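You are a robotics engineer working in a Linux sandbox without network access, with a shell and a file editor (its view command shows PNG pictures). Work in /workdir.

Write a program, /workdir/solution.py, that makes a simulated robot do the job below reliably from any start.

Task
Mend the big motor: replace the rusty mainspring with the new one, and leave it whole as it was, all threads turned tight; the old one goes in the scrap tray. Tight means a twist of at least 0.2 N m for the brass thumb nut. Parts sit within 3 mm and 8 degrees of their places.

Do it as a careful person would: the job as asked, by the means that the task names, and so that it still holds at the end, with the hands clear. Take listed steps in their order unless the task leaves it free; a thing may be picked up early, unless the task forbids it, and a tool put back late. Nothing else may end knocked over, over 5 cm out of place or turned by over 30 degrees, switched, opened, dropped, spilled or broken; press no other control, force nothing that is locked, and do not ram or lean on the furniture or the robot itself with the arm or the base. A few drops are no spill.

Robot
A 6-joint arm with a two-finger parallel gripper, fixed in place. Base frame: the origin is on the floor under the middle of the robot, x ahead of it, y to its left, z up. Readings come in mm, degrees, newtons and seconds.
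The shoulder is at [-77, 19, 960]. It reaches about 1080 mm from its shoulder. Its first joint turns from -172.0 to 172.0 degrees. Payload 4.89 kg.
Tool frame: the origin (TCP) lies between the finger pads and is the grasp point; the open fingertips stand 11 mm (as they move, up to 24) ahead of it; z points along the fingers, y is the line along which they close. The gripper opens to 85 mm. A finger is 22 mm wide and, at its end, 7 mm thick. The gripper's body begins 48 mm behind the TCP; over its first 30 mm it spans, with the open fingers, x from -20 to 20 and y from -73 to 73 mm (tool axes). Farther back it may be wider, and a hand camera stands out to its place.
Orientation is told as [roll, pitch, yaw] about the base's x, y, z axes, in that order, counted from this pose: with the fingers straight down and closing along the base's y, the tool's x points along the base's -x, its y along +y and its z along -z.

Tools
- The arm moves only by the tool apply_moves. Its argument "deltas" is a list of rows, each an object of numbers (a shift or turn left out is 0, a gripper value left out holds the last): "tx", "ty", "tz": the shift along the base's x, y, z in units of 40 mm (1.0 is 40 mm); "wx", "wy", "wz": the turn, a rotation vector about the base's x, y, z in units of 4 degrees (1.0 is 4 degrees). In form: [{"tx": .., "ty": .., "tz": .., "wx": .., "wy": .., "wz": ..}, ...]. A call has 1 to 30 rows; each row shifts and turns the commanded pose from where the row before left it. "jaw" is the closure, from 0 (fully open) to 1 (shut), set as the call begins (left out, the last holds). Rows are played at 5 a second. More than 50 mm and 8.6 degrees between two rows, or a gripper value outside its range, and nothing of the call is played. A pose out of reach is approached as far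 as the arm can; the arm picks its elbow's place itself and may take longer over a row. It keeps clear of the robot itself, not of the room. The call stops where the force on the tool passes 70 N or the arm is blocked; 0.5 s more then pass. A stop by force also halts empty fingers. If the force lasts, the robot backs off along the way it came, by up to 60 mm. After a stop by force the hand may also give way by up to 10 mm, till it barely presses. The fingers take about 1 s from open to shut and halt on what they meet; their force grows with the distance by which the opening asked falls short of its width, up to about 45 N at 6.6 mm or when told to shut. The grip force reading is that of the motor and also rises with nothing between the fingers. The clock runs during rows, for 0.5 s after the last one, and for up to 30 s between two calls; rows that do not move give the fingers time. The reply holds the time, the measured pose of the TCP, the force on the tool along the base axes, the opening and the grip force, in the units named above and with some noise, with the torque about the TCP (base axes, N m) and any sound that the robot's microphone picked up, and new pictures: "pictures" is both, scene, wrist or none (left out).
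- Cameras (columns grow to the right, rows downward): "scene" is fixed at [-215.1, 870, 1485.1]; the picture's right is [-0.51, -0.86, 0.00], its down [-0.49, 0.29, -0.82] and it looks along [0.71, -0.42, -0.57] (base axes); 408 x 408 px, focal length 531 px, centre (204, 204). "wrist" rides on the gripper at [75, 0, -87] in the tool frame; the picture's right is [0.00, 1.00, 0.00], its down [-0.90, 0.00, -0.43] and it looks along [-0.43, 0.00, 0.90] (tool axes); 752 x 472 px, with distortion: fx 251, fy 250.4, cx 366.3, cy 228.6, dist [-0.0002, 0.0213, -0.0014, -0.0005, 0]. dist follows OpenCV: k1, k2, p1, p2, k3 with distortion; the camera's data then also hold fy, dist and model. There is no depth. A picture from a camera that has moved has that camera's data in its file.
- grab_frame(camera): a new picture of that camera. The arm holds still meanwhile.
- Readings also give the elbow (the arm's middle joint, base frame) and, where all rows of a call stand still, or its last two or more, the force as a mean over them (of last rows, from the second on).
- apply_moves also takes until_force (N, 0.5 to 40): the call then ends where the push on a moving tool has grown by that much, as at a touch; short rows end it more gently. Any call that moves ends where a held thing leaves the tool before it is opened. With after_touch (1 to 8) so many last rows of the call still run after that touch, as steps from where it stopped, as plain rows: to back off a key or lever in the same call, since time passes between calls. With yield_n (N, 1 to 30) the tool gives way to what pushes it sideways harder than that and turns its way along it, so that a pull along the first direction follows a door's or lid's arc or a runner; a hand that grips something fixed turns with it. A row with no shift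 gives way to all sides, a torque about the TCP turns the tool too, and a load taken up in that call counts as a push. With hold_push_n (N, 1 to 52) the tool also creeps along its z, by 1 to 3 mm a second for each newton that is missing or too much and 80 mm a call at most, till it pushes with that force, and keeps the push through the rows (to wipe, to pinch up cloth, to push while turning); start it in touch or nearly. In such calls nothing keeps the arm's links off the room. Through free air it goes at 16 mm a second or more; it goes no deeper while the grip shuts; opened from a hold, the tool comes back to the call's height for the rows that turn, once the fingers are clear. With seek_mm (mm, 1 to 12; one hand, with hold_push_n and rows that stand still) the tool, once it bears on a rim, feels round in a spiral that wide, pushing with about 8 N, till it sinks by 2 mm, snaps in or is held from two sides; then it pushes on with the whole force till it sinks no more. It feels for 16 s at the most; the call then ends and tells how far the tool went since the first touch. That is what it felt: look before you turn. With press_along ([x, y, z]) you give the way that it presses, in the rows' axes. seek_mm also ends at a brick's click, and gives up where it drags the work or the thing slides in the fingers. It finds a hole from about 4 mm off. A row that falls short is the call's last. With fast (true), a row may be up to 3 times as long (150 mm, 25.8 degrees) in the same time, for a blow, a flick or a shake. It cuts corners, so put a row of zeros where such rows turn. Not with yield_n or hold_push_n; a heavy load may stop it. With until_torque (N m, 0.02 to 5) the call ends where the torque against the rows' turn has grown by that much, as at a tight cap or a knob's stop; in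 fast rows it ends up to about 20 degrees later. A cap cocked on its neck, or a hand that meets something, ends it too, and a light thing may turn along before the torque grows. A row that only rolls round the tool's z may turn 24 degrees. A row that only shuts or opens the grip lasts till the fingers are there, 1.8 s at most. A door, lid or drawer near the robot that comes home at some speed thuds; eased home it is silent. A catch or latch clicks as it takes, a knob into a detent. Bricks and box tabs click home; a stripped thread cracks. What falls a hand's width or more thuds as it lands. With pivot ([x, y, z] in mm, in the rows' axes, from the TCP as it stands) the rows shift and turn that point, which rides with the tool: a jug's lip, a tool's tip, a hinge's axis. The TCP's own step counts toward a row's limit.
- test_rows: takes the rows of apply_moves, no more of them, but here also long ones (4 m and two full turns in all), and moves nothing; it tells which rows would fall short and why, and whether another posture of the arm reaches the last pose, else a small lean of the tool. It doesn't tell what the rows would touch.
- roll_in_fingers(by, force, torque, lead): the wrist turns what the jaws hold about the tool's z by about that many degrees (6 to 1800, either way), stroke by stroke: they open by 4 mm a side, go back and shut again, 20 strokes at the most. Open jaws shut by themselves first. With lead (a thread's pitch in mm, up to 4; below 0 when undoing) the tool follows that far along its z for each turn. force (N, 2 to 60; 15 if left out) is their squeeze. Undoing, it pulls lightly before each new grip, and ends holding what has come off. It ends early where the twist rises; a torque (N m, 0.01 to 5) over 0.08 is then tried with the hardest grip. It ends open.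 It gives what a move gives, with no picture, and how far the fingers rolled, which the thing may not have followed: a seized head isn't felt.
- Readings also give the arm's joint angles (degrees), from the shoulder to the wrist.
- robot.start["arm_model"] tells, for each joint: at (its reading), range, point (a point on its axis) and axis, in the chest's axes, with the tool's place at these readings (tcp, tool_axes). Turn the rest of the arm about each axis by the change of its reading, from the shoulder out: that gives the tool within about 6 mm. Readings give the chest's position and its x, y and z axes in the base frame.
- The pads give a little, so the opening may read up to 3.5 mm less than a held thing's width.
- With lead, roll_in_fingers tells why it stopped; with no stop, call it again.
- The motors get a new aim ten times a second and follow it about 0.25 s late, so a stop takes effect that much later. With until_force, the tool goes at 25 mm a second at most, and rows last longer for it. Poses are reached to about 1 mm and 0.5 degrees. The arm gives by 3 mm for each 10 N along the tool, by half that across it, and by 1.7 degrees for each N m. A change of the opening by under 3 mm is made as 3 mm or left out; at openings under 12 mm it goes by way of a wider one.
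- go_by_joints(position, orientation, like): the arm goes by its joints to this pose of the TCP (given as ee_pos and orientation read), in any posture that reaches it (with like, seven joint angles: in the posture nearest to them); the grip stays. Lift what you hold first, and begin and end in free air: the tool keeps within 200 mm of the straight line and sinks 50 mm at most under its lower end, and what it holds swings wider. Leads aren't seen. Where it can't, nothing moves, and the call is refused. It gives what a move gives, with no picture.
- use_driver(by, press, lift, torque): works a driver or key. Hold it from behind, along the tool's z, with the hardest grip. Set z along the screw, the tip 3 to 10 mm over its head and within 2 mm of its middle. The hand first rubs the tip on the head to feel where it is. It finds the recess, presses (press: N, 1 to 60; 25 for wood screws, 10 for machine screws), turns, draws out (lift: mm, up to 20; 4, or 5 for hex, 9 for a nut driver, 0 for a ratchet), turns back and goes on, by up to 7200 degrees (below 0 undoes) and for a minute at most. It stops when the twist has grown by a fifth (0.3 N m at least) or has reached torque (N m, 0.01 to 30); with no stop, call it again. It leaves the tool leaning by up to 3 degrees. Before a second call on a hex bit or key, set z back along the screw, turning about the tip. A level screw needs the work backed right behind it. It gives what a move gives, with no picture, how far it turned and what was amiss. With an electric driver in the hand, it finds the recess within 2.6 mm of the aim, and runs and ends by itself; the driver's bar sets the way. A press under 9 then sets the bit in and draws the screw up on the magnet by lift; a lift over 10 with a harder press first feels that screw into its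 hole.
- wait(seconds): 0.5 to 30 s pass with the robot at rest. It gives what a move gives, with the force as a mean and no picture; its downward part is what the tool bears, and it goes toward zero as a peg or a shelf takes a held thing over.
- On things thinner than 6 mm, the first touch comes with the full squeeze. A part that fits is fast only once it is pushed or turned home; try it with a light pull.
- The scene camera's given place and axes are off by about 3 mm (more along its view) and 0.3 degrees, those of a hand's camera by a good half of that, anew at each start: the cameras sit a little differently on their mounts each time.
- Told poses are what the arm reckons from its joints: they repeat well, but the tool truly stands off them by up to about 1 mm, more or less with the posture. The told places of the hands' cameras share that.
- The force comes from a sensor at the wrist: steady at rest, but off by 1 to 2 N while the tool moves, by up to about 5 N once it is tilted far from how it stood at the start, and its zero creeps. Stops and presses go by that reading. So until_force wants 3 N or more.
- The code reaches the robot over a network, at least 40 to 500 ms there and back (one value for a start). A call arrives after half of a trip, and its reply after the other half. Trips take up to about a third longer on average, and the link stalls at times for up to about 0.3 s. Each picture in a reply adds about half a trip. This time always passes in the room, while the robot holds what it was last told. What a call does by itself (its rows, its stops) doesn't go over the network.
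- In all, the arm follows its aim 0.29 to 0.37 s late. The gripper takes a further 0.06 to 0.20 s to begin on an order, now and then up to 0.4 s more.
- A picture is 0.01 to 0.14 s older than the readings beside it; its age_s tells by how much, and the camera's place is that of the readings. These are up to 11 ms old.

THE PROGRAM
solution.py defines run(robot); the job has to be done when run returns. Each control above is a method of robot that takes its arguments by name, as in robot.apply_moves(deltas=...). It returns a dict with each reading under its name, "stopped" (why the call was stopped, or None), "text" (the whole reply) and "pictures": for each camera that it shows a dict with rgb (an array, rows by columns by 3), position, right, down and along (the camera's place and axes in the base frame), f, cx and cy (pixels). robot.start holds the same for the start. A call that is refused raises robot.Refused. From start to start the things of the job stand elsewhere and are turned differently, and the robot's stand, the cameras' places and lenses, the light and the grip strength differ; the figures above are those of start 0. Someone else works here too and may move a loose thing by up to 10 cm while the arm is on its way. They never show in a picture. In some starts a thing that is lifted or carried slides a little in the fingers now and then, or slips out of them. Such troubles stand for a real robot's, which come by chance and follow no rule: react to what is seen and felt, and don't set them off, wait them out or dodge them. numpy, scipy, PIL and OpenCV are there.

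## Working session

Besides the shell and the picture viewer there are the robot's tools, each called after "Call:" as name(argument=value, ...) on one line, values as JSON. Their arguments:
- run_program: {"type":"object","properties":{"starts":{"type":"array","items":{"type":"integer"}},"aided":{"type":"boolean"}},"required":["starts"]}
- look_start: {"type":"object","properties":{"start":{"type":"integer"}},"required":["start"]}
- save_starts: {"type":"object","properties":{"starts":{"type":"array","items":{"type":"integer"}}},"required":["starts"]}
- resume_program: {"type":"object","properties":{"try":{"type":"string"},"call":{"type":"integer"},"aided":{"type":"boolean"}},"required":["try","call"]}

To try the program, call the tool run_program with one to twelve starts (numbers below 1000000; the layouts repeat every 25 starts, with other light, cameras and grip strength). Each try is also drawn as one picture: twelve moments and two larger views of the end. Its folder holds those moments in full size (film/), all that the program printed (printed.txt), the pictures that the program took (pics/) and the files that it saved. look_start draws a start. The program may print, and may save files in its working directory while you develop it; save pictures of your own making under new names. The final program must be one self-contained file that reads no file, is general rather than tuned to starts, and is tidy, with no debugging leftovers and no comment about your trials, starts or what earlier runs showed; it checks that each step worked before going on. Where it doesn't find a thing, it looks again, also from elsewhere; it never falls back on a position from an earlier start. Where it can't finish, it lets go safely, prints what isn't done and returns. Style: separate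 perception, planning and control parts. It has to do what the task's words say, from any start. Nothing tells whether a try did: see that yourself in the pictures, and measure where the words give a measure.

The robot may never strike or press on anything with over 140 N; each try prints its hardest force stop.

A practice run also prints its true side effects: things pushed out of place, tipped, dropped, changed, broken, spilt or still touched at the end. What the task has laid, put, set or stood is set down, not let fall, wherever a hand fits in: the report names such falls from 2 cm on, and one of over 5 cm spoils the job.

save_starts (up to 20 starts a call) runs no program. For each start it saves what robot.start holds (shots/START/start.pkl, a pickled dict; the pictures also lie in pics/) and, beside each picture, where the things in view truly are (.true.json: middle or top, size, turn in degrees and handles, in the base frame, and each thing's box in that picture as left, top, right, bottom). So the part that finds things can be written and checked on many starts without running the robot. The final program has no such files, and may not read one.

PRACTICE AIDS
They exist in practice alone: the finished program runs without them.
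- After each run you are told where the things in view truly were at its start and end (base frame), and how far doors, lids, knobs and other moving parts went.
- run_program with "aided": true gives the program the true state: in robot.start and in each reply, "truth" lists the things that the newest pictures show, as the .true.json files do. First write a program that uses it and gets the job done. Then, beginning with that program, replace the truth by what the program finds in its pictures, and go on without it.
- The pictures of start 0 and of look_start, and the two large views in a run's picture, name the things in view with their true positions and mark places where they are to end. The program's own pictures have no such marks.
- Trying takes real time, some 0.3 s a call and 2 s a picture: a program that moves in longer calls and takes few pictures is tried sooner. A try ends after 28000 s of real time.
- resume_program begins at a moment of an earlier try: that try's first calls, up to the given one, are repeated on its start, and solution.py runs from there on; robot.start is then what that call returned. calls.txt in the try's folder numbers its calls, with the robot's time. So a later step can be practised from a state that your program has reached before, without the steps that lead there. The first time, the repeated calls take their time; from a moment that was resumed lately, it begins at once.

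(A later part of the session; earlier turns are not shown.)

```bash
cd /workdir && cat src/c_plan.py src/d_arm.py
```

```text
# ======================================================================================================
# Planning
# ======================================================================================================

FIRST_AXIS = np.array([60.0, 0.0, 960.0])
SIDE_OFFSET, WRIST_LINK, HAND_LENGTH, ARM_LENGTH = 134.0, 100.0, 242.0, 806.0
WRIST_RANGE = 162.0
CAMERA_AHEAD = 75.0
FINGER_PLAY = 18.0       # how much wider than a part the fingers open for it
TRAVEL_HEIGHT = 122.0    # of the tool over the bench, with empty fingers
CARRY_HEIGHT = 88.0      # of a held part's foot, to clear the motor's posts


@dataclass(frozen=True, eq=False)
class Pose:
    """A pose of the tool. It looks along its yaw, and a lean tips the fingers that way."""
    position: np.ndarray
    yaw: float
    lean: float = 0.0

    @property
    def axes(self):
        return turn("z", self.yaw) @ turn("y", -self.lean) @ np.diag([-1.0, 1.0, -1.0])

    def shifted(self, shift):
        return replace(self, position=self.position + shift)

    def at(self, z):
        return replace(self, position=at_height(self.position, z))


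def fingertips(opening):
    """How far the fingertips stand ahead of the tool's origin at this opening."""
    return 57.15 * np.sqrt(1 - (opening / 114.3 - 0.096) ** 2) - 33.6


def arm_plane(wrist):
    """The first joint's angle for this place of the wrist, and the wrist's distance in the arm's plane."""
    away = wrist - FIRST_AXIS
    distance = np.sqrt(max(flat(away) ** 2 - SIDE_OFFSET ** 2, 1.0))
    return bearing(away) - np.degrees(np.arctan2(SIDE_OFFSET, distance)), distance


def posture(pose):
    """For a pose: where the forearm ends in the arm's plane (distance and height), and the last joint's angle."""
    x, y, z = pose.axes.T
    wrist = pose.position - HAND_LENGTH * z
    first, distance = arm_plane(wrist)
    link = unit(np.cross(z, heading(first + 90)))
    forearm = (distance - WRIST_LINK * link @ heading(first), wrist[2] - WRIST_LINK * link[2])
    return forearm, bearing((-link @ x, link @ y))


def wrist_turn(pose):
    return posture(pose)[1]


def reachable(pose):
    (distance, height), last_joint = posture(pose)
    stretch = np.hypot(distance, height - FIRST_AXIS[2])
    return 300 < stretch < ARM_LENGTH and abs(last_joint) < WRIST_RANGE and height > pose.position[2] + 70


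def outward(point):
    return bearing(point - FIRST_AXIS)


def behind_robot(point, eye):
    """Whether the robot's own column stands in the line of sight to a point."""
    return min(flat(spot - FIRST_AXIS) for spot in np.linspace(eye, point, 50)) < 250


def within_reach(pose):
    """The pose, drawn toward the robot as far as the arm needs."""
    for _ in range(60):
        if reachable(pose):
            break
        pose = pose.shifted(-10 * heading(outward(pose.position)))
    return pose


def overlook(point, height):
    """A pose from which the camera sees the bench around the point, clear of the fingers."""
    yaw = outward(point)
    return within_reach(Pose(point + height * UP + (CAMERA_AHEAD - 0.25 * (height + 87)) * heading(yaw), yaw))


@dataclass(frozen=True, eq=False)
class Hold:
    """A part in the fingers: its foot in the tool's axes, and the tool's turn and lean against it."""
    part: Part
    foot: np.ndarray
    twist: float
    lean: float

    def seen_at(self, place, position, axes):
        """The hold, corrected by a sighting of the part while the tool stood as given."""
        return replace(self, foot=(place.foot - position) @ axes, twist=bearing(axes[:, 1]) - 90 - place.yaw)

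    def pose_for(self, place):
        """The tool's pose that brings the part to that place."""
        pose = Pose(place.foot, place.yaw + self.twist, self.lean)
        return pose.shifted(-pose.axes @ self.foot)

    def place_at(self, position, axes):
        return Place(position + axes @ self.foot, bearing(axes[:, 1]) - 90 - self.twist)


def grasp_pose(part, place, yaw, lean=0.0):
    """The pose that takes the part with the lower corners of the fingertips at their proper height."""
    pose = Pose(place.point(up=part.tips + 11 * np.sin(np.radians(lean))), yaw, lean)
    pads = place.point(up=part.tips + 8)
    if lean:
        ahead = fingertips(part.width) - (pads[2] - pose.position[2]) / np.cos(np.radians(lean))
        return replace(pose, position=pads - ahead * pose.axes[:, 2])
    return pose.shifted(fingertips(part.width) * UP)


def planned_hold(part, place, grasp):
    return Hold(part, (place.foot - grasp.position) @ grasp.axes, grasp.yaw - place.yaw, grasp.lean)


def working_yaw(motor):
    """The hand's turn for work on the motor: the fingers close across it."""
    ends = (motor.yaw + 180, motor.yaw)
    return next(yaw for yaw in ends if abs(wrist_turn(Pose(motor.foot, yaw))) < 135)


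class Bench:
    """A map of the bare bench around the motor."""

    def __init__(self, middle):
        self.grid = Grid(middle, 300, 2.0)
        self.cell_points = self.grid.points()[..., :2]
        self.bare = np.zeros(self.cell_points.shape[:2], bool)
        self.seen = self.bare.copy()
        self.edges = []

    def update(self, view):
        bare, shown = bare_bench(view, self.grid)
        shown &= np.linalg.norm(self.cell_points - view.origin[:2], axis=-1) < 1.3 * (view.origin - self.grid.middle)[2]
        self.bare = np.where(shown, bare, self.bare)
        self.seen |= shown
        self.edges += bench_edges(self.bare, self.seen, self.grid)

    def edge_distance(self, points):
        """How far points lie inside the bench's nearest edge."""
        distances = [offset - points[..., :2] @ normal for normal, offset in self.edges]
        return np.min(distances + [np.full(points.shape[:-1], 1000.0)], axis=0)

    def mark(self, place, size, bare):
        self.bare[self.grid.covered(place, size)] = bare

    def clearance(self, things):
        """A function that tells the free room around points, given (place, size) of the things known."""
        free = self.bare & (self.edge_distance(self.cell_points) > 0)
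        for place, size in things:
            free &= ~self.grid.covered(place, size)
        room = ndimage.distance_transform_edt(free) * self.grid.cell
        return lambda points: ndimage.map_coordinates(room, self.grid.cells(points).T[::-1], order=1)


def choose_spot(hold, motor, room, edge_distance):
    """A free place on the bench for a held part: near the motor, away from the edge, well within reach."""
    part = hold.part
    along, across = (axis.ravel() for axis in np.meshgrid(np.arange(-340, 341, 10.0), np.arange(-200, 201, 10.0)))
    spots = motor.point(along[:, None], across[:, None])
    spine, half_width = ((-52, -26, 0, 26, 52), part.width / 2) if part is PLATE else ((0,), part.radius)
    gap = np.min([room(spots + offset * heading(motor.yaw)) for offset in spine], axis=0) - half_width
    finger = (part.width + FINGER_PLAY + 8) / 2 * heading(motor.yaw + 90)
    finger_gap = np.minimum(room(spots + finger), room(spots - finger))
    costs = (np.hypot(along - part.along, across) + 12 * np.maximum(30 - gap, 0)
             + 1.2 * np.maximum(110 - edge_distance(spots), 0))
    for margin in (8, 2):
        for yaw in (motor.yaw, motor.yaw + 180):
            free = (gap > margin) & (finger_gap > margin + 2)
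            for offset in (40, 70, 100) if hold.lean < -30 else ():
                free &= room(spots + offset * heading(yaw + hold.twist)) > 14 + 2 * margin
            for foot in spots[free][np.argsort(costs[free])]:
                low = hold.pose_for(Place(foot + 10 * heading(outward(foot)), yaw))
                high = low.shifted(100 * UP)
                if reachable(low) and reachable(high) and reachable(replace(high, lean=0.0)):
                    return Place(foot, yaw)
    raise Trouble(f"there is no free room on the bench for the {part.name}")


def choose_grasp(part, place, motor, room):
    """The grasp with room for the fingers that is nearest to the one wanted on the motor."""
    wanted = working_yaw(motor) + (place.yaw - motor.yaw if part is PLATE else 0.0)
    yaws = wanted + (np.array([0, 180]) if part is PLATE else np.arange(0, 360, 15))
    side = (part.width + FINGER_PLAY) / 2
    best, least = None, np.inf
    for lean in (0, 8, 14, 20, 26, 32, 38):
        for yaw in yaws:
            pose = grasp_pose(part, place, yaw, lean)
            if not (reachable(pose) and reachable(pose.at(motor.foot[2] + TRAVEL_HEIGHT))):
                continue
            hand = Place(place.foot, yaw)
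            fingers = [hand.point(x, sign * (side + y)) for x in (-9, 9) for y in (4, 12) for sign in (-1, 1)]
            bulk = [hand.point(0, sign * (side + 30)) for sign in (-1, 1)]
            bulk += [pose.position - CAMERA_AHEAD * heading(yaw)] if lean else []
            crowding = np.maximum(5 - room(fingers), 0).sum() + sum(over_posts(point, motor) for point in bulk) * 10
            cost = 10 * crowding + (60 + 2 * lean if lean else 0) + abs(wrap(yaw - wanted)) / 6
            if cost < least:
                best, least = pose, cost
    if best is None:
        raise Trouble(f"the {part.name} is out of reach")
    return best


def stray_grasps(part, lie, motor, room):
    """Ways to take a fallen part by its widest step and to hold it as upright as the hand's lean allows.

    They come as (pose, hold) pairs, the best first.
    """
    radius, bottom, top = max(part.steps)
    centre = lie.middle + ((bottom + top) / 2 - part.height / 2) * lie.axis
    ways = []
    for yaw in np.arange(0, 360, 15.0):
        for lean in (0, 12, 25):
            pose = Pose(centre, yaw, lean)
            along = pose.axes[:, 2]
            depth = min(7.0, (centre[2] - underside(part, lie) - 1.5 - 11 * flat(along)) / -along[2])
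            pose = pose.shifted((depth - fingertips(2 * radius)) * along)
            if depth < -1 or not (reachable(pose) and reachable(pose.at(motor.foot[2] + TRAVEL_HEIGHT))):
                continue
            hold, tilt = righting_hold(part, lie, pose, working_yaw(motor) - motor.yaw)
            hand = Place(centre, yaw)
            fingers = [hand.point(x, sign * (radius + y)) for x in (-9, 9) for y in (8, 16) for sign in (-1, 1)]
            bulk = [hand.point(0, sign * (radius + y)) for sign in (-1, 1) for y in (12, 38)]
            bulk += [pose.position - 100 * heading(yaw)] if lean else []
            crowding = np.maximum(5 - room(fingers), 0).sum() + 10 * sum(over_posts(point, motor) for point in bulk)
            cost = 2 * crowding + max(tilt - 10, 0) + 200 * abs(lie.axis @ pose.axes[:, 1]) + 0.4 * lean
            ways.append((cost, pose, hold))
    if not ways:
        raise Trouble(f"the {part.name} is out of reach")
    return [way[1:] for way in sorted(ways, key=lambda way: way[0])]


def righting_hold(part, lie, grasp, twist):
    """The hold that brings a part grasped so nearest to upright, and the tilt that is left.

    Its foot is the lowest point of part and fingertips, under the part's middle.
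    """
    def carried(pose):
        rotation = pose.axes @ grasp.axes.T
        return Lie(pose.position + rotation @ (lie.middle - grasp.position), rotation @ lie.axis)

    pose = min((replace(grasp, lean=lean) for lean in np.arange(-60, 26, 5.0)),
               key=lambda pose: carried(pose).tilt + 0.1 * abs(pose.lean))
    along = pose.axes[:, 2]
    tips = pose.position[2] + fingertips(2 * max(part.steps)[0]) * along[2] - 11 * flat(along)
    foot = at_height(carried(pose).middle, min(tips, underside(part, carried(pose))))
    return Hold(part, (foot - pose.position) @ pose.axes, twist, pose.lean), carried(pose).tilt


def over_posts(point, motor):
    along, across = (point - motor.foot)[:2] @ turn("z", motor.yaw)[:2, :2]
    return abs(along) < PLATE_SIZE[0] / 2 + 15 and abs(across) < PLATE_SIZE[1] / 2 + 12


def choose_scrap_spot(hold, tray):
    """How to hold the spring and where to stand it in the tray, with room for the fingers to open."""
    for lean in (0, 6, 12, 18):
        tipped = replace(hold, lean=hold.lean + lean)
        middle = tray.point(up=TRAY_FLOOR + hold.part.radius * np.sin(np.radians(lean)))
        for inset in (0, 8):
            for skew in (0, 20, -20, 40, -40):
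                spots = [Place(middle - inset * heading(outward(middle)), tray.yaw + side + skew - hold.twist)
                         for side in (90, -90)]
                for spot in sorted(spots, key=lambda spot: abs(wrist_turn(tipped.pose_for(spot)))):
                    if reachable(tipped.pose_for(spot)) and reachable(tipped.pose_for(spot).shifted(85 * UP)):
                        return tipped, spot
    raise Trouble("the scrap tray is out of reach")


def search_pattern(part):
    """Small shifts (along, across, turn) to try where a part does not go onto its post at once."""
    rings = [(radius * np.cos(angle), radius * np.sin(angle), 0.0) for radius, count in ((0.7, 6), (1.4, 8))
             for angle in np.arange(count) * 2 * np.pi / count]
    turns = [(0.0, 0.0, 0.5), (0.0, 0.0, -0.5)] if part is PLATE else []
    return [(0.0, 0.0, 0.0)] * 2 + turns + rings


# ======================================================================================================
# Control
# ======================================================================================================

def row(shift=(0, 0, 0), rotation=(0, 0, 0)):
    values = np.r_[np.divide(shift, 40.0), np.divide(rotation, 4.0)]
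    return dict(zip(("tx", "ty", "tz", "wx", "wy", "wz"), map(float, values)))


class Arm:
    """The robot's controls in terms of poses, with its last readings."""

    def __init__(self, robot):
        self.robot = robot
        self.reply = robot.start
        self.mount = np.zeros(6)
        self.hold = None
        picture = robot.start["pictures"]["wrist"]
        self.camera_offset = (picture["position"] - self.position) @ View(picture).told_axes

    @property
    def position(self):
        return np.array(self.reply["ee_pos"], float)

    @property
    def axes(self):
        return turn("xyz", self.reply["orientation"]) @ np.diag([-1.0, 1.0, -1.0])

    @property
    def pose(self):
        axes = self.axes
        return Pose(self.position, bearing(axes[:, 1]) - 90, float(np.degrees(np.arcsin(-axes[2, 0]))))

    @property
    def opening(self):
        return self.reply["gripper_width"]

    @property
    def force(self):
        return np.array(self.reply.get("mean force", self.reply["force"]), float)

    @property
    def held_place(self):
        return self.hold.place_at(self.position, self.axes)

    def play(self, rows, **options):
        for first in range(0, len(rows), 30):
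            self.reply = self.robot.apply_moves(deltas=rows[first:first + 30], **options)
            if self.reply["stopped"]:
                break
        stopped = self.reply["stopped"]
        if self.hold and (self.opening < self.hold.part.width - 5 or "left the tool" in (stopped or "")):
            dropped = Dropped(self.hold.part, self.held_place)
            self.release(dropped.part.width + FINGER_PLAY)
            raise dropped
        return stopped

    def rows_to(self, goal, speed):
        """Rows that ease from the present pose to the goal, turning the wrist the way that it is free."""
        start, axes = self.pose, self.axes
        joints = self.reply["joint angles"]
        sweep = joints[6] - wrist_turn(goal) + wrap(arm_plane(goal.position)[0] - joints[0])
        swing = sweep + wrap(goal.yaw - start.yaw - sweep)
        way, tip = goal.position - start.position, goal.lean - start.lean
        count = int(max(np.linalg.norm(way) / speed, (np.hypot(swing, tip) + 2) / 7.5) + 1)
        pace = np.minimum(1.0, np.minimum(np.arange(1, count + 3), np.arange(count + 2, 0, -1)) / 2.0)
        pace = pace / pace.sum() if count > 1 else np.ones(1)
        rows = []
        for share, done in zip(pace, np.cumsum(pace)):
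            then = Pose(goal.position, start.yaw + done * swing, start.lean + done * tip).axes
            rows.append(row(share * way, Rotation.from_matrix(then @ axes.T).as_rotvec(degrees=True)))
            axes = then
        return rows

    def move(self, goal, speed=35.0, opening=None):
        """Go through free air, at so many mm a row."""
        options = {} if opening is None else {"jaw": float(np.clip(1 - opening / 85.0, 0, 1))}
        for _ in range(3):
            stopped = self.play(self.rows_to(goal, speed) + [row()], **options)
            if np.linalg.norm(goal.position - self.position) < 3:
                return
            if stopped:
                break
        raise Trouble("the arm did not get where it was sent")

    def travel(self, goal, height, opening=None):
        """Go up to at least this height, over to the goal, and down or up to it."""
        speed = 25.0 if self.hold else 35.0
        if self.position[2] < height - 2:
            self.move(within_reach(self.pose.at(height)), speed)
        if goal.position[2] < height - 2:
            self.move(within_reach(goal.at(height)), speed, opening)
        self.move(goal, speed, opening)

    def swing_to(self, goal):
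        """Go to a pose high over the bench, round the robot's column if it lies far to one side."""
        first, last = outward(self.position), outward(goal.position)
        height = max(self.position[2], goal.position[2])
        for yaw in np.linspace(first, last, int(abs(last - first) / 50) + 2)[1:-1]:
            self.move(Pose(at_height(FIRST_AXIS + 650 * heading(yaw), height), yaw))
        self.move(goal)

    def settle(self, goal, tolerance=0.35):
        """Go closely to a pose. Each move lands a little off anew, so a miss is corrected only in part."""
        for _ in range(4):
            miss = goal.position - self.position
            twist = Rotation.from_matrix(goal.axes @ self.axes.T).as_rotvec(degrees=True)
            worst = max(flat(miss), abs(miss[2]) / 2, np.linalg.norm(twist))
            if worst < tolerance:
                return
            if worst > 1.2:
                self.move(goal)
            else:
                self.play([row(0.6 * miss, 0.6 * twist), row()])

    def feel(self, shift, force, step=2.0):
        """Move until a touch of this force; tells whether there was one."""
        count = int(np.clip(np.linalg.norm(shift) / step + 1, 1, 30))
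        return bool(self.play([row(np.divide(shift, count))] * count, until_force=force))

    def grip(self, opening):
        self.play([row()] * 3, jaw=float(np.clip(1 - opening / 85.0, 0, 1)))

    def release(self, opening):
        self.hold = None
        self.grip(opening)

    def unload(self, zero):
        """Rise until the tool no longer presses."""
        for _ in range(4):
            self.play([row()] * 2)
            push = self.force[2] - zero
            if push < 2:
                return
            self.play([row(0.3 * push / 4 * UP)] * 4)

    def twist(self, by=0.0):
        """Turn about the vertical; gives the moment against a clockwise turn."""
        self.play([row(rotation=(0, 0, by / 2))] * 2)
        return self.reply["moment"][2]

    def roll(self, by, **options):
        self.reply = self.robot.roll_in_fingers(by=by, **options)
        return self.reply["stopped"] or ""

    def look(self):
        """A picture from the hand, placed by the tool's own reading so that the two agree."""
        self.play([row()], pictures="wrist")
        picture = self.reply["pictures"]["wrist"]
        position = self.position + View(picture).told_axes @ self.camera_offset
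        return View({**picture, "position": position}, self.mount)

    def look_from_scene(self):
        return View(self.robot.grab_frame(camera="scene")["pictures"]["scene"])
```

```bash
cd /workdir && sed -n 1,270p src/e_job.py
```

```text
# ======================================================================================================
# The job
# ======================================================================================================

BENCH_GUESS = 760.0      # a usual bench height, only to aim the first look
TOUCH, SNAP_PUSH = 4.0, 34.0
THREAD_PITCH = 1.0
TIGHT_AIM, TIGHT_ENOUGH = 0.34, 0.26
ATTEMPTS = 8


@dataclass(frozen=True, eq=False)
class Record:
    """A view to compare later ones with: its pose, and where the parts were at the time."""
    pose: Pose
    view: View
    places: dict


class Job:
    def __init__(self, robot):
        self.arm = Arm(robot)
        self.motor = self.bench = self.tray = None
        self.base_error = None      # how the base's outline is seen to lie against the motor's true place
        self.places = {}            # where the parts that are off the motor were last known to be
        self.fallen = set()         # parts that were dropped and have not been seen standing since
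        self.records = []           # the latest view of the motor, then wide views of the bench
        self.failed_grasps = 0

    @property
    def level(self):
        return self.motor.foot[2]

    def seat(self, part, rise=0.0):
        return Place(self.motor.point(part.along, 0, part.seat + rise), self.motor.yaw)

    def whereabouts(self):
        return {part: self.places.get(part, self.seat(part)) for part in (*STACK, OLD_SPRING, NEW_SPRING)}

    def go_to(self, pose, opening=None):
        """Go to a pose by a way that clears the motor, with whatever is held."""
        hold, height = self.arm.hold, self.level + TRAVEL_HEIGHT
        if hold:
            height = hold.pose_for(Place(self.motor.point(up=CARRY_HEIGHT))).position[2]
        self.arm.travel(pose, height, opening)

    def look_from(self, pose):
        self.go_to(pose, None if self.arm.hold else 85)
        return self.arm.look()

    # ---- Getting to know the place -------------------------------------------------------------------

    def first_views(self):
        """The scene camera's picture, then views from the hand all around the robot."""
        arm, start = self.arm, outward(self.arm.position)
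        yield arm.look_from_scene()
        for yaw in sorted(np.arange(-135, 136, 45.0), key=lambda yaw: abs(yaw - start)):
            arm.swing_to(Pose(at_height(FIRST_AXIS + 700 * heading(yaw), BENCH_GUESS + 360), yaw))
            yield arm.look()

    def find_motor(self):
        arm = self.arm
        grid = Grid(at_height(FIRST_AXIS, BENCH_GUESS + PLATE_TOP), 420, 2.5)
        for wide_view in self.first_views():
            for patch in patches(wide_view, "green", grid, PLATE_SIZE):
                guess = Place(at_height(patch.foot, BENCH_GUESS), patch.yaw)
                if 450 < flat(guess.foot - FIRST_AXIS) < 930 and not behind_robot(guess.foot, wide_view.origin):
                    arm.swing_to(overlook(guess.foot, 280))
                    arm.move(overlook(guess.foot, 170), opening=85)
                    view = arm.look()
                    motor = sight_motor(view, guess)
                    if motor:
                        return view, motor
                    arm.move(overlook(guess.foot, 280))
        raise Trouble("the motor was not found")

    def calibrate(self, first_view, motor):
        """Fix the camera's mount and the motor's place by views from all sides and one touch."""
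        arm, views = self.arm, [first_view]
        front = arm_plane(motor.foot)[0]
        for along, yaw in ((0, front - 90), (-50, front), (50, front), (0, front + 90), (0, front + 150)):
            arm.move(within_reach(Pose(motor.point(along, 0, TRAVEL_HEIGHT - 5) + 12 * heading(yaw), yaw)))
            views.append(arm.look())
        arm.mount, self.motor = fit_mount(views, motor)
        rise = self.feel_top(PLATE, margin=12.0)
        if rise is None or abs(rise) > 8:
            raise Trouble("the top plate was not felt where it was seen")
        arm.mount[:3] += rise * UP @ first_view.told_axes
        self.motor = Place(self.motor.point(up=rise), self.motor.yaw)
        base = self.look_at_base()
        self.base_error = (base.foot - self.motor.foot, base.yaw - self.motor.yaw)
        self.bench = Bench(self.motor.foot)

    def look_at_base(self):
        yaw = working_yaw(self.motor)
        for height in (140, 175, 240):
            pose = within_reach(Pose(self.motor.point(up=height) + 40 * heading(yaw), yaw))
            view = self.look_from(pose)
            base = sight_base(view, self.motor)
            if base:
                if not self.fallen:
                    self.records[:1] = [Record(pose, view, self.whereabouts())]
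                return base
        raise Trouble("the motor's base was not seen")

    def track_motor(self):
        """The motor stands loose on the bench, so its place is taken anew before each part."""
        for _ in range(3):
            base, before = self.look_at_base(), self.motor
            self.motor = Place(base.foot - self.base_error[0], base.yaw - self.base_error[1])
            if flat(self.motor.foot - before.foot) < 8:
                return

    def lookouts(self):
        """Points from above which the whole bench within reach is seen."""
        return [self.motor.point(along) + out * heading(outward(self.motor.foot))
                for out in (0, -120, 140) for along in (0, 220, -220)]

    def survey(self, pose):
        view = self.look_from(pose)
        self.bench.update(view)
        self.tray = sight_tray(view, self.motor.foot, 0.2) or self.tray
        return view

    def room(self, without=None):
        """The free room on the bench, as if the given part were not there."""
        things = [(self.motor, np.add(MOTOR_SIZE, 12))] + ([(self.tray, TRAY_SIZE)] if self.tray else [])
        things += [(place, footprint(part)) for part, place in self.places.items() if part is not without]
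        return self.bench.clearance(things)

    def look_at(self, part, guess):
        """Look at a part from above; gives its place, or None if it does not stand there."""
        pose = Pose(at_height(guess.foot, self.level + TRAVEL_HEIGHT), working_yaw(self.motor))
        view = self.look_from(pose if reachable(pose) else within_reach(replace(pose, yaw=outward(guess.foot))))
        place = sight_part(view, part, guess, 14.0)
        return plate_way_round(view, place) if place and part is PLATE else place

    def upright_guesses(self, part, points):
        """Where the part may stand, as seen from above these points."""
        taken = [place.foot for other, place in self.places.items() if other is not part]
        for point in (at_height(point, self.level) for point in points):
            found = likely_places(self.survey(overlook(point, 170)), part, Grid(point, 280, 0.8))
            for guess in [guess for guess in found if all(flat(guess.foot - foot) > 12 for foot in taken)][:3]:
                taken.append(guess.foot)
                yield guess

    def guesses(self, part):
        """Where a part may stand: where it was left, near there, where it has fallen, or anywhere."""
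        last = self.places.get(part)
        if last and part not in self.fallen:
            yield last
            yield from self.upright_guesses(part, [last.foot])
        if last and part is not PLATE:
            yield from self.round_up(part)
        yield from self.upright_guesses(part, ([last.foot] if last else []) + self.lookouts())

    def find(self, part):
        for guess in self.guesses(part):
            place = self.look_at(part, guess)
            if place:
                self.places[part] = place
                self.fallen.discard(part)
                return place
        raise Trouble(f"the {part.name} was not found")

    def find_tray(self):
        points = ([self.tray.foot] if self.tray else []) + self.lookouts()
        for point in points:
            tray = sight_tray(self.look_from(overlook(point, 200)), at_height(point, self.level))
            tray = tray and sight_tray(self.look_from(overlook(tray.foot, 150)), tray.foot, 0.15)
            if tray:
                self.tray = tray
                return tray
        raise Trouble("the scrap tray was not found")

    def feel_top(self, part, margin=5.0):
        """Touch a part on the motor, beside its post; gives how high it is over its seat, if it is there."""
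        arm, opening = self.arm, 9.0
        top = self.seat(part).point(33.0 if part is PLATE else 0.0, 0, part.height + fingertips(opening))
        above = Pose(at_height(top, self.level + TRAVEL_HEIGHT), working_yaw(self.motor))
        self.go_to(above, opening)
        arm.grip(opening)
        touched = arm.feel(top + margin * UP - arm.position, TOUCH, 4.0) or arm.feel(-2 * margin * UP, TOUCH, 1.0)
        rise = arm.position[2] - top[2]
        arm.move(above)
        return rise if touched else None

    # ---- Taking and leaving parts --------------------------------------------------------------------

    def reach_down(self, part, pose):
        """Bring the open fingers straight down to a pose at a part."""
        arm = self.arm
        if arm.feel(pose.position - arm.position, 2 * TOUCH, 5.0):
            raise Trouble(f"the fingers met something on the way to the {part.name}")
        arm.settle(pose, 0.45)

    def close_on(self, hold, widest=0.0):
        arm, part = self.arm, hold.part
        arm.grip(0)
        if not part.width - 3 < arm.opening < max(part.width, widest) + 3:
            arm.grip(max(part.width, arm.opening) + FINGER_PLAY)
            raise Trouble(f"the fingers did not close on the {part.name}")
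        arm.hold = hold

    def measure_hold(self):
        """See where the held part sits; gives how far that is from where it was thought to be, if it shows."""
        arm = self.arm
        view, thought = arm.look(), arm.held_place
        seen = sight_part(view, arm.hold.part, thought, 5.0, between_fingers=True)
        if seen is None:
            return 0.0
        arm.hold = arm.hold.seen_at(seen, arm.position, arm.axes)
        return flat(seen.foot - thought.foot)

    def pick_up(self, part):
        """Take a part from the bench, watching it on the way down in case someone moves it."""
        arm = self.arm
        place = self.find(part)
        self.bench.mark(place, np.add(footprint(part), 18), bare=True)
        grasp = choose_grasp(part, place, self.motor, self.room(without=part))
        if part is not PLATE:
            place = Place(place.foot, self.motor.yaw + grasp.yaw - working_yaw(self.motor))
        self.go_to(grasp.at(self.level + TRAVEL_HEIGHT), part.width + FINGER_PLAY)
        for height in (part.height - part.tips + 8, 0.0):
            self.reach_down(part, grasp.shifted(height * UP))
            seen = sight_part(arm.look(), part, place, 6.0, between_fingers=True)
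            if seen is None or flat(seen.foot - place.foot) > 4:
                raise Trouble(f"the {part.name} is no longer where it was")
            grasp, place = grasp_pose(part, seen, grasp.yaw + seen.yaw - place.yaw, grasp.lean), seen
        self.close_on(planned_hold(part, place, grasp))
        askew = self.measure_hold() > 2.2
        del self.places[part]
        arm.move(arm.pose.shifted(12 * UP), 6.0)
        if askew:
            raise Trouble(f"the {part.name} sits askew in the fingers")

    def lower_onto(self, place):
        """Carry the held part over a place and lower it; gives how high over it the part came to rest."""
        arm = self.arm
        self.go_to(arm.hold.pose_for(place).shifted(45 * UP))
        touched = arm.feel(-37 * UP, TOUCH, 4.0) or arm.feel(-18 * UP, TOUCH, 1.0)
        return arm.held_place.foot[2] - place.foot[2] if touched else -np.inf

    def let_go(self, play=FINGER_PLAY):
        arm = self.arm
        arm.release(arm.opening + play)
        arm.move(arm.pose.shifted(25 * UP), 8.0)

    def park(self):
        """Stand the held part on a free spot of the bench."""
        arm, part = self.arm, self.arm.hold.part
        for leeway in (6.0, 6.0, 12.0, 20.0):
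            spot = choose_spot(arm.hold, self.motor, self.room(), self.bench.edge_distance)
            if -6 < self.lower_onto(spot) < leeway:
                self.places[part] = Place(at_height(arm.held_place.foot, self.level), spot.yaw)
                return self.let_go()
            self.bench.mark(spot, 15.0, bare=False)
        raise Trouble(f"the {part.name} could not be set down")

    # ---- Troubles ------------------------------------------------------------------------------------

    def persist(self, step, part):
        for attempts_left in reversed(range(ATTEMPTS)):
            try:
                return step(part)
            except Trouble as trouble:
                if not attempts_left:
                    raise
                print(f"{trouble}; trying again")
```

```bash
cd /workdir && sed -n 270,520p src/e_job.py; cat dev/rec.py dev/trace.py; cat tools.py; cat sum.sh; cat t7.py
```

```text
                print(f"{trouble}; trying again")
                self.recover(trouble)

    def recover(self, trouble=None):
        """After a trouble: put down what is still held, note what has fallen, and come away."""
        arm = self.arm
        try:
            if arm.hold:
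                self.park()
        except Dropped as dropped:
            print(dropped)
            trouble = dropped
        if isinstance(trouble, Dropped) and flat(trouble.place.foot - self.seat(trouble.part).foot) > 6:
            self.mark_fallen(trouble.part, trouble.place)
        if self.motor and arm.position[2] < self.level + TRAVEL_HEIGHT:
            arm.move(within_reach(arm.pose.at(self.level + TRAVEL_HEIGHT)), 15.0)

    def mark_fallen(self, part, place):
        self.places[part] = Place(at_height(place.foot, self.level), place.yaw)
        self.fallen.add(part)

    def sight_lines(self, part):
        """Lines of sight to things that have turned up since the views on record, as points along them."""
        now, last = self.whereabouts(), self.places[part].foot
        for record in self.records:
            moved = [other for other in now if flat(now[other].foot - record.places[other].foot) > 3]
            known = [(other, places[other]) for other in moved if other is not part for places in (now, record.places)]
            view = self.look_from(record.pose)
            points = new_things(record.view, view, Grid(self.motor.point(up=12), 360, 1.2),
                                known + [(part, self.seat(part))])
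            for point in sorted(points, key=lambda point: flat(point - last))[:3]:
                yield np.array([view.behind(point, self.level + height) for height in np.arange(4, 85, 1.5)])

    def find_stray(self, part):
        """How a part lies that is not where it was left, from three close views of each new thing."""
        for line in self.sight_lines(part):
            above = at_height(line[len(line) // 4], self.level + TRAVEL_HEIGHT)
            views = [self.look_from(within_reach(Pose(above, outward(above) + swing))) for swing in (110, 0, -110)]
            lie = sight_lie(views, part, line)
            if lie:
                return lie
        return None

    def round_up(self, part):
        """Find a stray part and have it stand upright on the bench; yields its place if that works out."""
        for _ in range(4):
            lie = self.find_stray(part)
            if lie is None:
                return
            self.mark_fallen(part, Place(lie.middle))
            if lie.tilt < 7 and abs(lie.middle[2] - part.height / 2 - self.level) < 2.5:
                yield self.places[part]
                return
            self.stand_up(part, lie)

    def stand_up(self, part, lie):
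        """Take a part as it lies, and set it down on a free spot as nearly upright as the hand can."""
        arm, width = self.arm, 2 * max(part.steps)[0]
        ways = stray_grasps(part, lie, self.motor, self.room(without=part))
        grasp, hold = ways[3 * self.failed_grasps % len(ways)]
        self.failed_grasps += 1
        self.go_to(grasp.at(self.level + TRAVEL_HEIGHT), width + 14)
        self.reach_down(part, grasp)
        self.close_on(hold, width + 2)
        self.failed_grasps = 0
        del self.places[part]
        if arm.feel((self.level + CARRY_HEIGHT - underside(part, lie)) * UP, 12.0, 3.0):
            arm.release(width + 14)
            self.mark_fallen(part, Place(lie.middle))
            raise Trouble(f"the {part.name} is caught")
        self.park()

    # ---- Stripping the motor -------------------------------------------------------------------------

    def unscrew(self, nut, grasp):
        arm = self.arm
        for _ in range(8):
            if "come off" in arm.roll(-1080, lead=-THREAD_PITCH, force=30, torque=0.6):
                return
            arm.move(grasp.at(min(arm.position[2], grasp.position[2] + nut.drive)))
        raise Trouble(f"the {nut.name} does not come off")

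    def lift_off(self, part):
        """Take a part off the motor, straight up along its post; tells whether it was on there."""
        arm = self.arm
        self.track_motor()
        rise = self.feel_top(part)
        if rise is None or rise < -2.5:
            felt_at = self.motor
            self.track_motor()
            if flat(self.motor.foot - felt_at.foot) > 3:
                raise Trouble("the motor has been moved")
            self.mark_fallen(part, self.seat(part))
            return False
        place = self.seat(part, max(rise - 0.5, 0.0))
        grasp = grasp_pose(part, place, working_yaw(self.motor))
        self.go_to(grasp.at(self.level + TRAVEL_HEIGHT), part.width + FINGER_PLAY)
        self.reach_down(part, grasp)
        if part in NUTS:
            self.unscrew(part, grasp)
            arm.hold = planned_hold(part, place, grasp)
        else:
            self.close_on(planned_hold(part, place, grasp))
        if arm.feel((self.level + CARRY_HEIGHT - arm.held_place.foot[2]) * UP, 30.0 if part is KNOB else 12.0, 3.0):
            arm.release(part.width + FINGER_PLAY)
            raise Trouble(f"the {part.name} sticks")
        return True

    def take_off(self, part):
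        if part not in self.places and self.lift_off(part):
            self.park()
        self.find(part)

    def scrap(self, part):
        arm = self.arm
        self.find_tray()
        if part in self.places or not self.lift_off(part):
            self.pick_up(part)
        arm.hold, spot = choose_scrap_spot(arm.hold, self.tray)
        if not -2.5 < self.lower_onto(spot) < 10:
            raise Trouble("the scrap tray's floor was not felt")
        self.places[part] = Place(at_height(arm.held_place.foot, self.level + TRAY_FLOOR), spot.yaw)
        self.let_go(play=9.0)
        if flat(self.find(part).foot - self.find_tray().foot) > 32:
            raise Trouble(f"the {part.name} is not in the scrap tray")

    # ---- Building it up again ------------------------------------------------------------------------

    def thread_onto_post(self, part):
        """Lower the held part onto its post until it comes to rest.

        Where it lands on the post's tip the hand feels about; where it binds the hand gives way.
        """
        arm, seat, zero = self.arm, self.seat(part), self.arm.force
        stops = [self.level + entry + 3 for entry in part.entries]
        shifts = search_pattern(part)
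        for _ in range(len(shifts)):
            along, across, twist = shifts.pop(0)
            for start, end in zip(stops, stops[1:] + [seat.foot[2] - 6]):
                arm.settle(arm.hold.pose_for(Place(at_height(seat.point(along, across), start), seat.yaw + twist)))
                if arm.feel((end - arm.held_place.foot[2]) * UP, TOUCH + 1, 2.0):
                    break
            rise = arm.held_place.foot[2] - seat.foot[2]
            if rise < part.drive - 4.5:
                break
            if rise < part.drive + 1.5:
                return
            stops = [seat.foot[2] + rise + 2.5]
            arm.move(arm.pose.shifted(2.5 * UP))
            push = arm.force - zero
            if flat(push) > 2:
                seat = Place(at_height(arm.held_place.foot + 0.2 * push, seat.foot[2]), seat.yaw + twist)
                shifts.insert(0, (0.0, 0.0, 0.0))
        raise Trouble(f"the {part.name} does not go onto its post")

    def screw_down(self, nut):
        arm = self.arm
        arm.hold = None
        grasp = grasp_pose(nut, self.seat(nut), working_yaw(self.motor))
        for _ in range(6):
            met_seat = "twist" in arm.roll(1080, lead=THREAD_PITCH, force=30, torque=0.3)
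            arm.move(grasp if met_seat else grasp.at(max(arm.position[2], grasp.position[2])))
            if met_seat and self.tighten(nut, grasp):
                return
        raise Trouble(f"the {nut.name} does not get tight")

    def tighten(self, nut, grasp):
        """Turn the nut on in small steps with the hardest grip; tells whether the wrist felt it tight."""
        arm = self.arm
        arm.settle(grasp)
        zero = np.mean([arm.twist() for _ in range(3)])
        arm.grip(0)
        twists = [0.0]
        while len(twists) < 30 and np.sum(np.array(twists) > TIGHT_AIM) < 2:
            twists.append(arm.twist(-2.0) - zero)
        arm.twist(0.6)
        arm.grip(nut.width + FINGER_PLAY)
        return np.sort(twists)[-2] > TIGHT_ENOUGH

    def press_home(self):
        arm = self.arm
        arm.play([row()] * 2)
        zero = arm.force[2]
        arm.feel(-16 * UP, SNAP_PUSH, 1.0)
        arm.unload(zero)

    def put_on(self, part):
        arm = self.arm
        if part not in self.places:
            self.take_off(part)
        self.track_motor()
        self.pick_up(part)
        if arm.hold.lean or not reachable(arm.hold.pose_for(self.seat(part))):
            self.park()
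            self.pick_up(part)
        self.go_to(arm.hold.pose_for(self.seat(part, CARRY_HEIGHT - part.seat)))
        if self.measure_hold() > 1.0:
            raise Trouble(f"the {part.name} has slid in the fingers")
        self.thread_onto_post(part)
        if part in NUTS:
            self.screw_down(part)
        else:
            if part is KNOB:
                self.press_home()
            self.let_go()
        rise = self.feel_top(part)
        if rise is None or abs(rise) > 1.5:
            raise Trouble(f"the {part.name} is not down in its place")

    # ---- The whole of it -----------------------------------------------------------------------------

    def prepare(self, spare):
        self.calibrate(*self.find_motor())
        poses = [overlook(point, 260) for point in self.lookouts()[2::-1]]
        views = [self.survey(pose) for pose in poses]
        self.find(spare)
        self.records[1:] = [Record(pose, view, self.whereabouts()) for pose, view in zip(poses, views)][::-1]

    def steps(self):
        return ([("find the motor and the new mainspring", self.prepare, NEW_SPRING)]
                + [(f"take off the {part.name}", self.take_off, part) for part in STACK]
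                + [("put the rusty mainspring in the scrap tray", self.scrap, OLD_SPRING)]
                + [(f"put on the {part.name}", self.put_on, part) for part in (NEW_SPRING, *STACK[::-1])])

    def withdraw(self):
        self.recover()
        if self.motor:
            self.go_to(overlook(self.motor.foot, 260), opening=85)


def run(robot):
    job = Job(robot)
    steps = job.steps()
    try:
        while steps:
            job.persist(*steps[0][1:])
            steps.pop(0)
        print("The motor is mended.")
    except (Trouble, robot.Refused) as trouble:
        print(f"Stopped: {trouble}. Not done: " + "; ".join(name for name, _, _ in steps) + ".")
    try:
        job.withdraw()
    except (Trouble, robot.Refused) as trouble:
        print(f"The hand could not be drawn clear: {trouble}.")


import pickle, time
class Rec:
    def __init__(s, robot):
        s.r = robot; s.start = robot.start; s.Refused = robot.Refused; s.log = [('start', {}, robot.start)]; s.truth = {}
    def __getattr__(s, name):
        def call(**kw):
            r = getattr(s.r, name)(**kw); s.log.append((name, kw, r)); return r
        return call
    def save(s, **extra):
        pickle.dump(dict(log=s.log, **extra), open('out.pkl', 'wb'))

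import sys, traceback
_LOG = []; _REC = [None]
def _f(x):
    if isinstance(x, Place): return '(%.1f %.1f %.1f y%.2f)' % (*x.foot, wrap(x.yaw))
    if isinstance(x, Pose): return '[%.1f %.1f %.1f y%.1f l%.0f]' % (*x.position, wrap(x.yaw), x.lean)
    if isinstance(x, Part): return x.name
    if isinstance(x, (float, np.floating)): return '%.2f' % x
    if isinstance(x, np.ndarray): return str(x.round(1).tolist())
    if isinstance(x, (tuple, list)): return '(' + ' '.join(map(_f, x)) + ')'
    if isinstance(x, (Job, Arm, View, Hold)) or callable(x): return ''
    return str(x)
def _say(*a):
    r = _REC[0]; _LOG.append('%4d %5.0fs ' % (len(r.log) - 1, r.log[-1][2].get('t', 0)) + ' '.join(map(str, a)))
def _wrap(owner, name, enter=False, after=None):
    fn = owner[name] if isinstance(owner, dict) else getattr(owner, name)
    def w(*a, **k):
        if enter: _say('>', name, _f(a))
        r = fn(*a, **k)
        if after: after(r, *a, **k)
        elif not enter: _say(' ', name, _f(a), '->', _f(r))
        return r
    if isinstance(owner, dict): owner[name] = w
    else: setattr(owner, name, w)
_SIGHTS = []
_wrap(Bench, 'update', after=lambda r, b, v: _say('  survey'))
_TRUE = {'winding knob': 'black winding knob', 'first thumb nut': 'brass thumb nut', 'second thumb nut': 'brass thumb nut', 'top plate': 'green top plate', 'train wheel': 'brass train wheel'}
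def _truth(part, foot):
    t = [x for x in _REC[0].log[-1][2].get('truth', []) if x['name'] == _TRUE.get(part.name, part.name) and 'centre' in x]
    if not t: return ''
    x = min(t, key=lambda x: flat(np.array(x['centre']) - foot))
    return 'TRUE d=%s tilt %s yaw %s' % (_f(np.array(x['centre']) - foot - UP * part.height / 2), x['tilt'], x['yaw'])
def _sight(r, view, part, guess, search, **k):
    p, s = match(view, part.edges, r or guess, 1.5 if r else search, cell=0.25 if r or part is not PLATE else .6)
    _SIGHTS.append((len(_REC[0].log) - 1, part.name, guess.foot, guess.yaw, search, r and r.foot, s))
    _say('   sight', part.name, 'score %.2f' % s, 'moved ' + _f(r.foot - guess.foot) + ' yaw %.2f' % wrap(r.yaw - guess.yaw) if r else 'NONE', _truth(part, (r or guess).foot))
for n in ('take_off', 'scrap', 'put_on', 'park', 'recover', 'find', 'screw_down'):
    if hasattr(Job, n): _wrap(Job, n, True)
for n in ('feel_top', 'measure_hold', 'lower_onto'): _wrap(Job, n)
for n in ('sight_motor', 'fit_mount', 'sight_tray', 'choose_spot', 'choose_grasp', 'choose_scrap_spot'): _wrap(globals(), n)
_wrap(globals(), 'sight_part', after=_sight)
_wrap(Job, 'track_motor', after=lambda r, j: _say('  motor', _f(j.motor)))
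_wrap(Arm, 'feel', after=lambda r, a, *x, **k: (r or a.hold) and _say('    feel', _f(x), r, _f(a.position), 'foot ' + _f(a.held_place) if a.hold else '', 'w', a.opening))
_wrap(Arm, 'roll', after=lambda r, a, *x, **k: _say('    roll', a.reply.get('fingers rolled'), r, _f(a.position), a.reply['orientation'], a.opening))
_TW = []
_wrap(Arm, 'twist', after=lambda r, a, *x: _TW.append(r))
_wrap(Job, 'tighten', after=lambda r, j, *n: (_say('    twists', _TW[:]), _TW.clear()))
_play = Arm.play
def _play2(self, *a, **k):
    try: return _play(self, *a, **k)
    finally:
        for l in self.reply['text'].split('\n'):
            if l.startswith(('heard', 'out of reach')) or (l.startswith('stopped') and 'as was asked' not in l): _say('    !', l[:130])
Arm.play = _play2
_run = run
_print = print
def print(*a): _say('PRINT', *a); _print(*a)
_JOBS = []
_wrap(Job, '__init__', after=lambda r, j, *a: _JOBS.append(j))
def run(robot):
    rec = _REC[0] = Rec(robot)
    try: _run(rec)
    except Exception: print(traceback.format_exc())
    open('trace.txt', 'w').write('\n'.join(_LOG) + '\n')
    j = _JOBS[-1]
    rec.save(sights=_SIGHTS, mount=j.arm.mount, foot=j.motor and j.motor.foot, yaw=j.motor and j.motor.yaw)
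import pickle, glob, sys, numpy as np, cv2
src=''.join(open(f).read() for f in sorted(glob.glob('/workdir/src/[a-e]_*.py')))
exec(src)
def load(run):
    d=pickle.load(open(f'/workdir/runs/{run}/out.pkl','rb')); return d
def view(d,i):
    r0=d['log'][0][2]; p0=r0['pictures']['wrist']; r=d['log'][i][2]; p=r['pictures']['wrist']
    off=(p0['position']-np.array(r0['ee_pos']))@View(p0).told_axes
    return View({**p,'position':np.array(r['ee_pos'])+View(p).told_axes@off}, d['mount'])
def montage(ims, cols, out='pics/a.png', labels=None):
    h=max(i.shape[0] for i in ims); w=max(i.shape[1] for i in ims)
    rows=(len(ims)+cols-1)//cols; M=np.zeros((rows*h,cols*w,3),np.uint8)
    for k,i in enumerate(ims):
        i=np.clip(i,0,255).astype(np.uint8).copy()
        if i.ndim==2: i=cv2.cvtColor(i,cv2.COLOR_GRAY2RGB)
        if labels: cv2.putText(i,str(labels[k]),(3,13),0,0.45,(255,255,255),1)
        M[k//cols*h:k//cols*h+i.shape[0],k%cols*w:k%cols*w+i.shape[1]]=i
    cv2.imwrite('/workdir/'+out,M[...,::-1])
def aligned(v, place, z, half=(110,70), cell=0.35):
    a=np.arange(-half[0],half[0],cell); b=np.arange(-half[1],half[1],cell)
    P=place.foot+z*UP+a[None,:,None]*heading(place.yaw)+b[::-1,None,None]*heading(place.yaw+90)
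    px=v.project(P).astype(np.float32)
    return cv2.remap(v.rgb,px[...,0],px[...,1],cv2.INTER_CUBIC)
def calls(run, word):
    return [int(l.split()[0]) for l in open(f'/workdir/runs/{run}/trace.txt') if word in l and l[:4].strip().isdigit()]
#!/bin/bash
# one-line summaries of tries: ./sum.sh 017
for d in /workdir/runs/$1_start*; do echo "== $(basename $d): $(grep -c 'feel .*5.00 2.00) True' $d/trace.txt) touches; holds $(grep measure_hold $d/trace.txt | awk '{print $NF}' | awk 'NR%2==0' | tr '\n' ' '); tops $(awk '/> put_on/{on=1} on&&/feel_top/{printf "%s ", $NF}' $d/trace.txt); tw $(grep twists $d/trace.txt | sed 's/.*\[//; s/\]//' | awk -F', ' '{printf "%s/%s ", $(NF-2), $(NF-1)}')"; grep "PRINT\|! \(stopped\|out\|heard: [^sp]\)" $d/trace.txt | grep -v "is mended" | cut -c1-150; done
from tools import *
run=sys.argv[1]; d=load(run); a,b=int(sys.argv[2]),int(sys.argv[3])
want=sys.argv[4].split(',') if len(sys.argv)>4 else []
for i in range(a,b+1):
    n,kw,r=d['log'][i]
    tr=['%s %s t%s y%s'%(x['name'][:9],np.round(x['centre'],1).tolist(),x.get('tilt'),x.get('yaw')) for x in r.get('truth',[]) if any(w in x['name'] for w in want) and 'centre' in x] if r.get('pictures') else []
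    print(i,n[:5],{k:(v if k!='deltas' else len(v)) for k,v in kw.items()},r.get('t'),r.get('ee_pos'),r.get('orientation'),'w',r.get('gripper_width'),r.get('force'),(r.get('stopped') or '')[:40],*tr)
```

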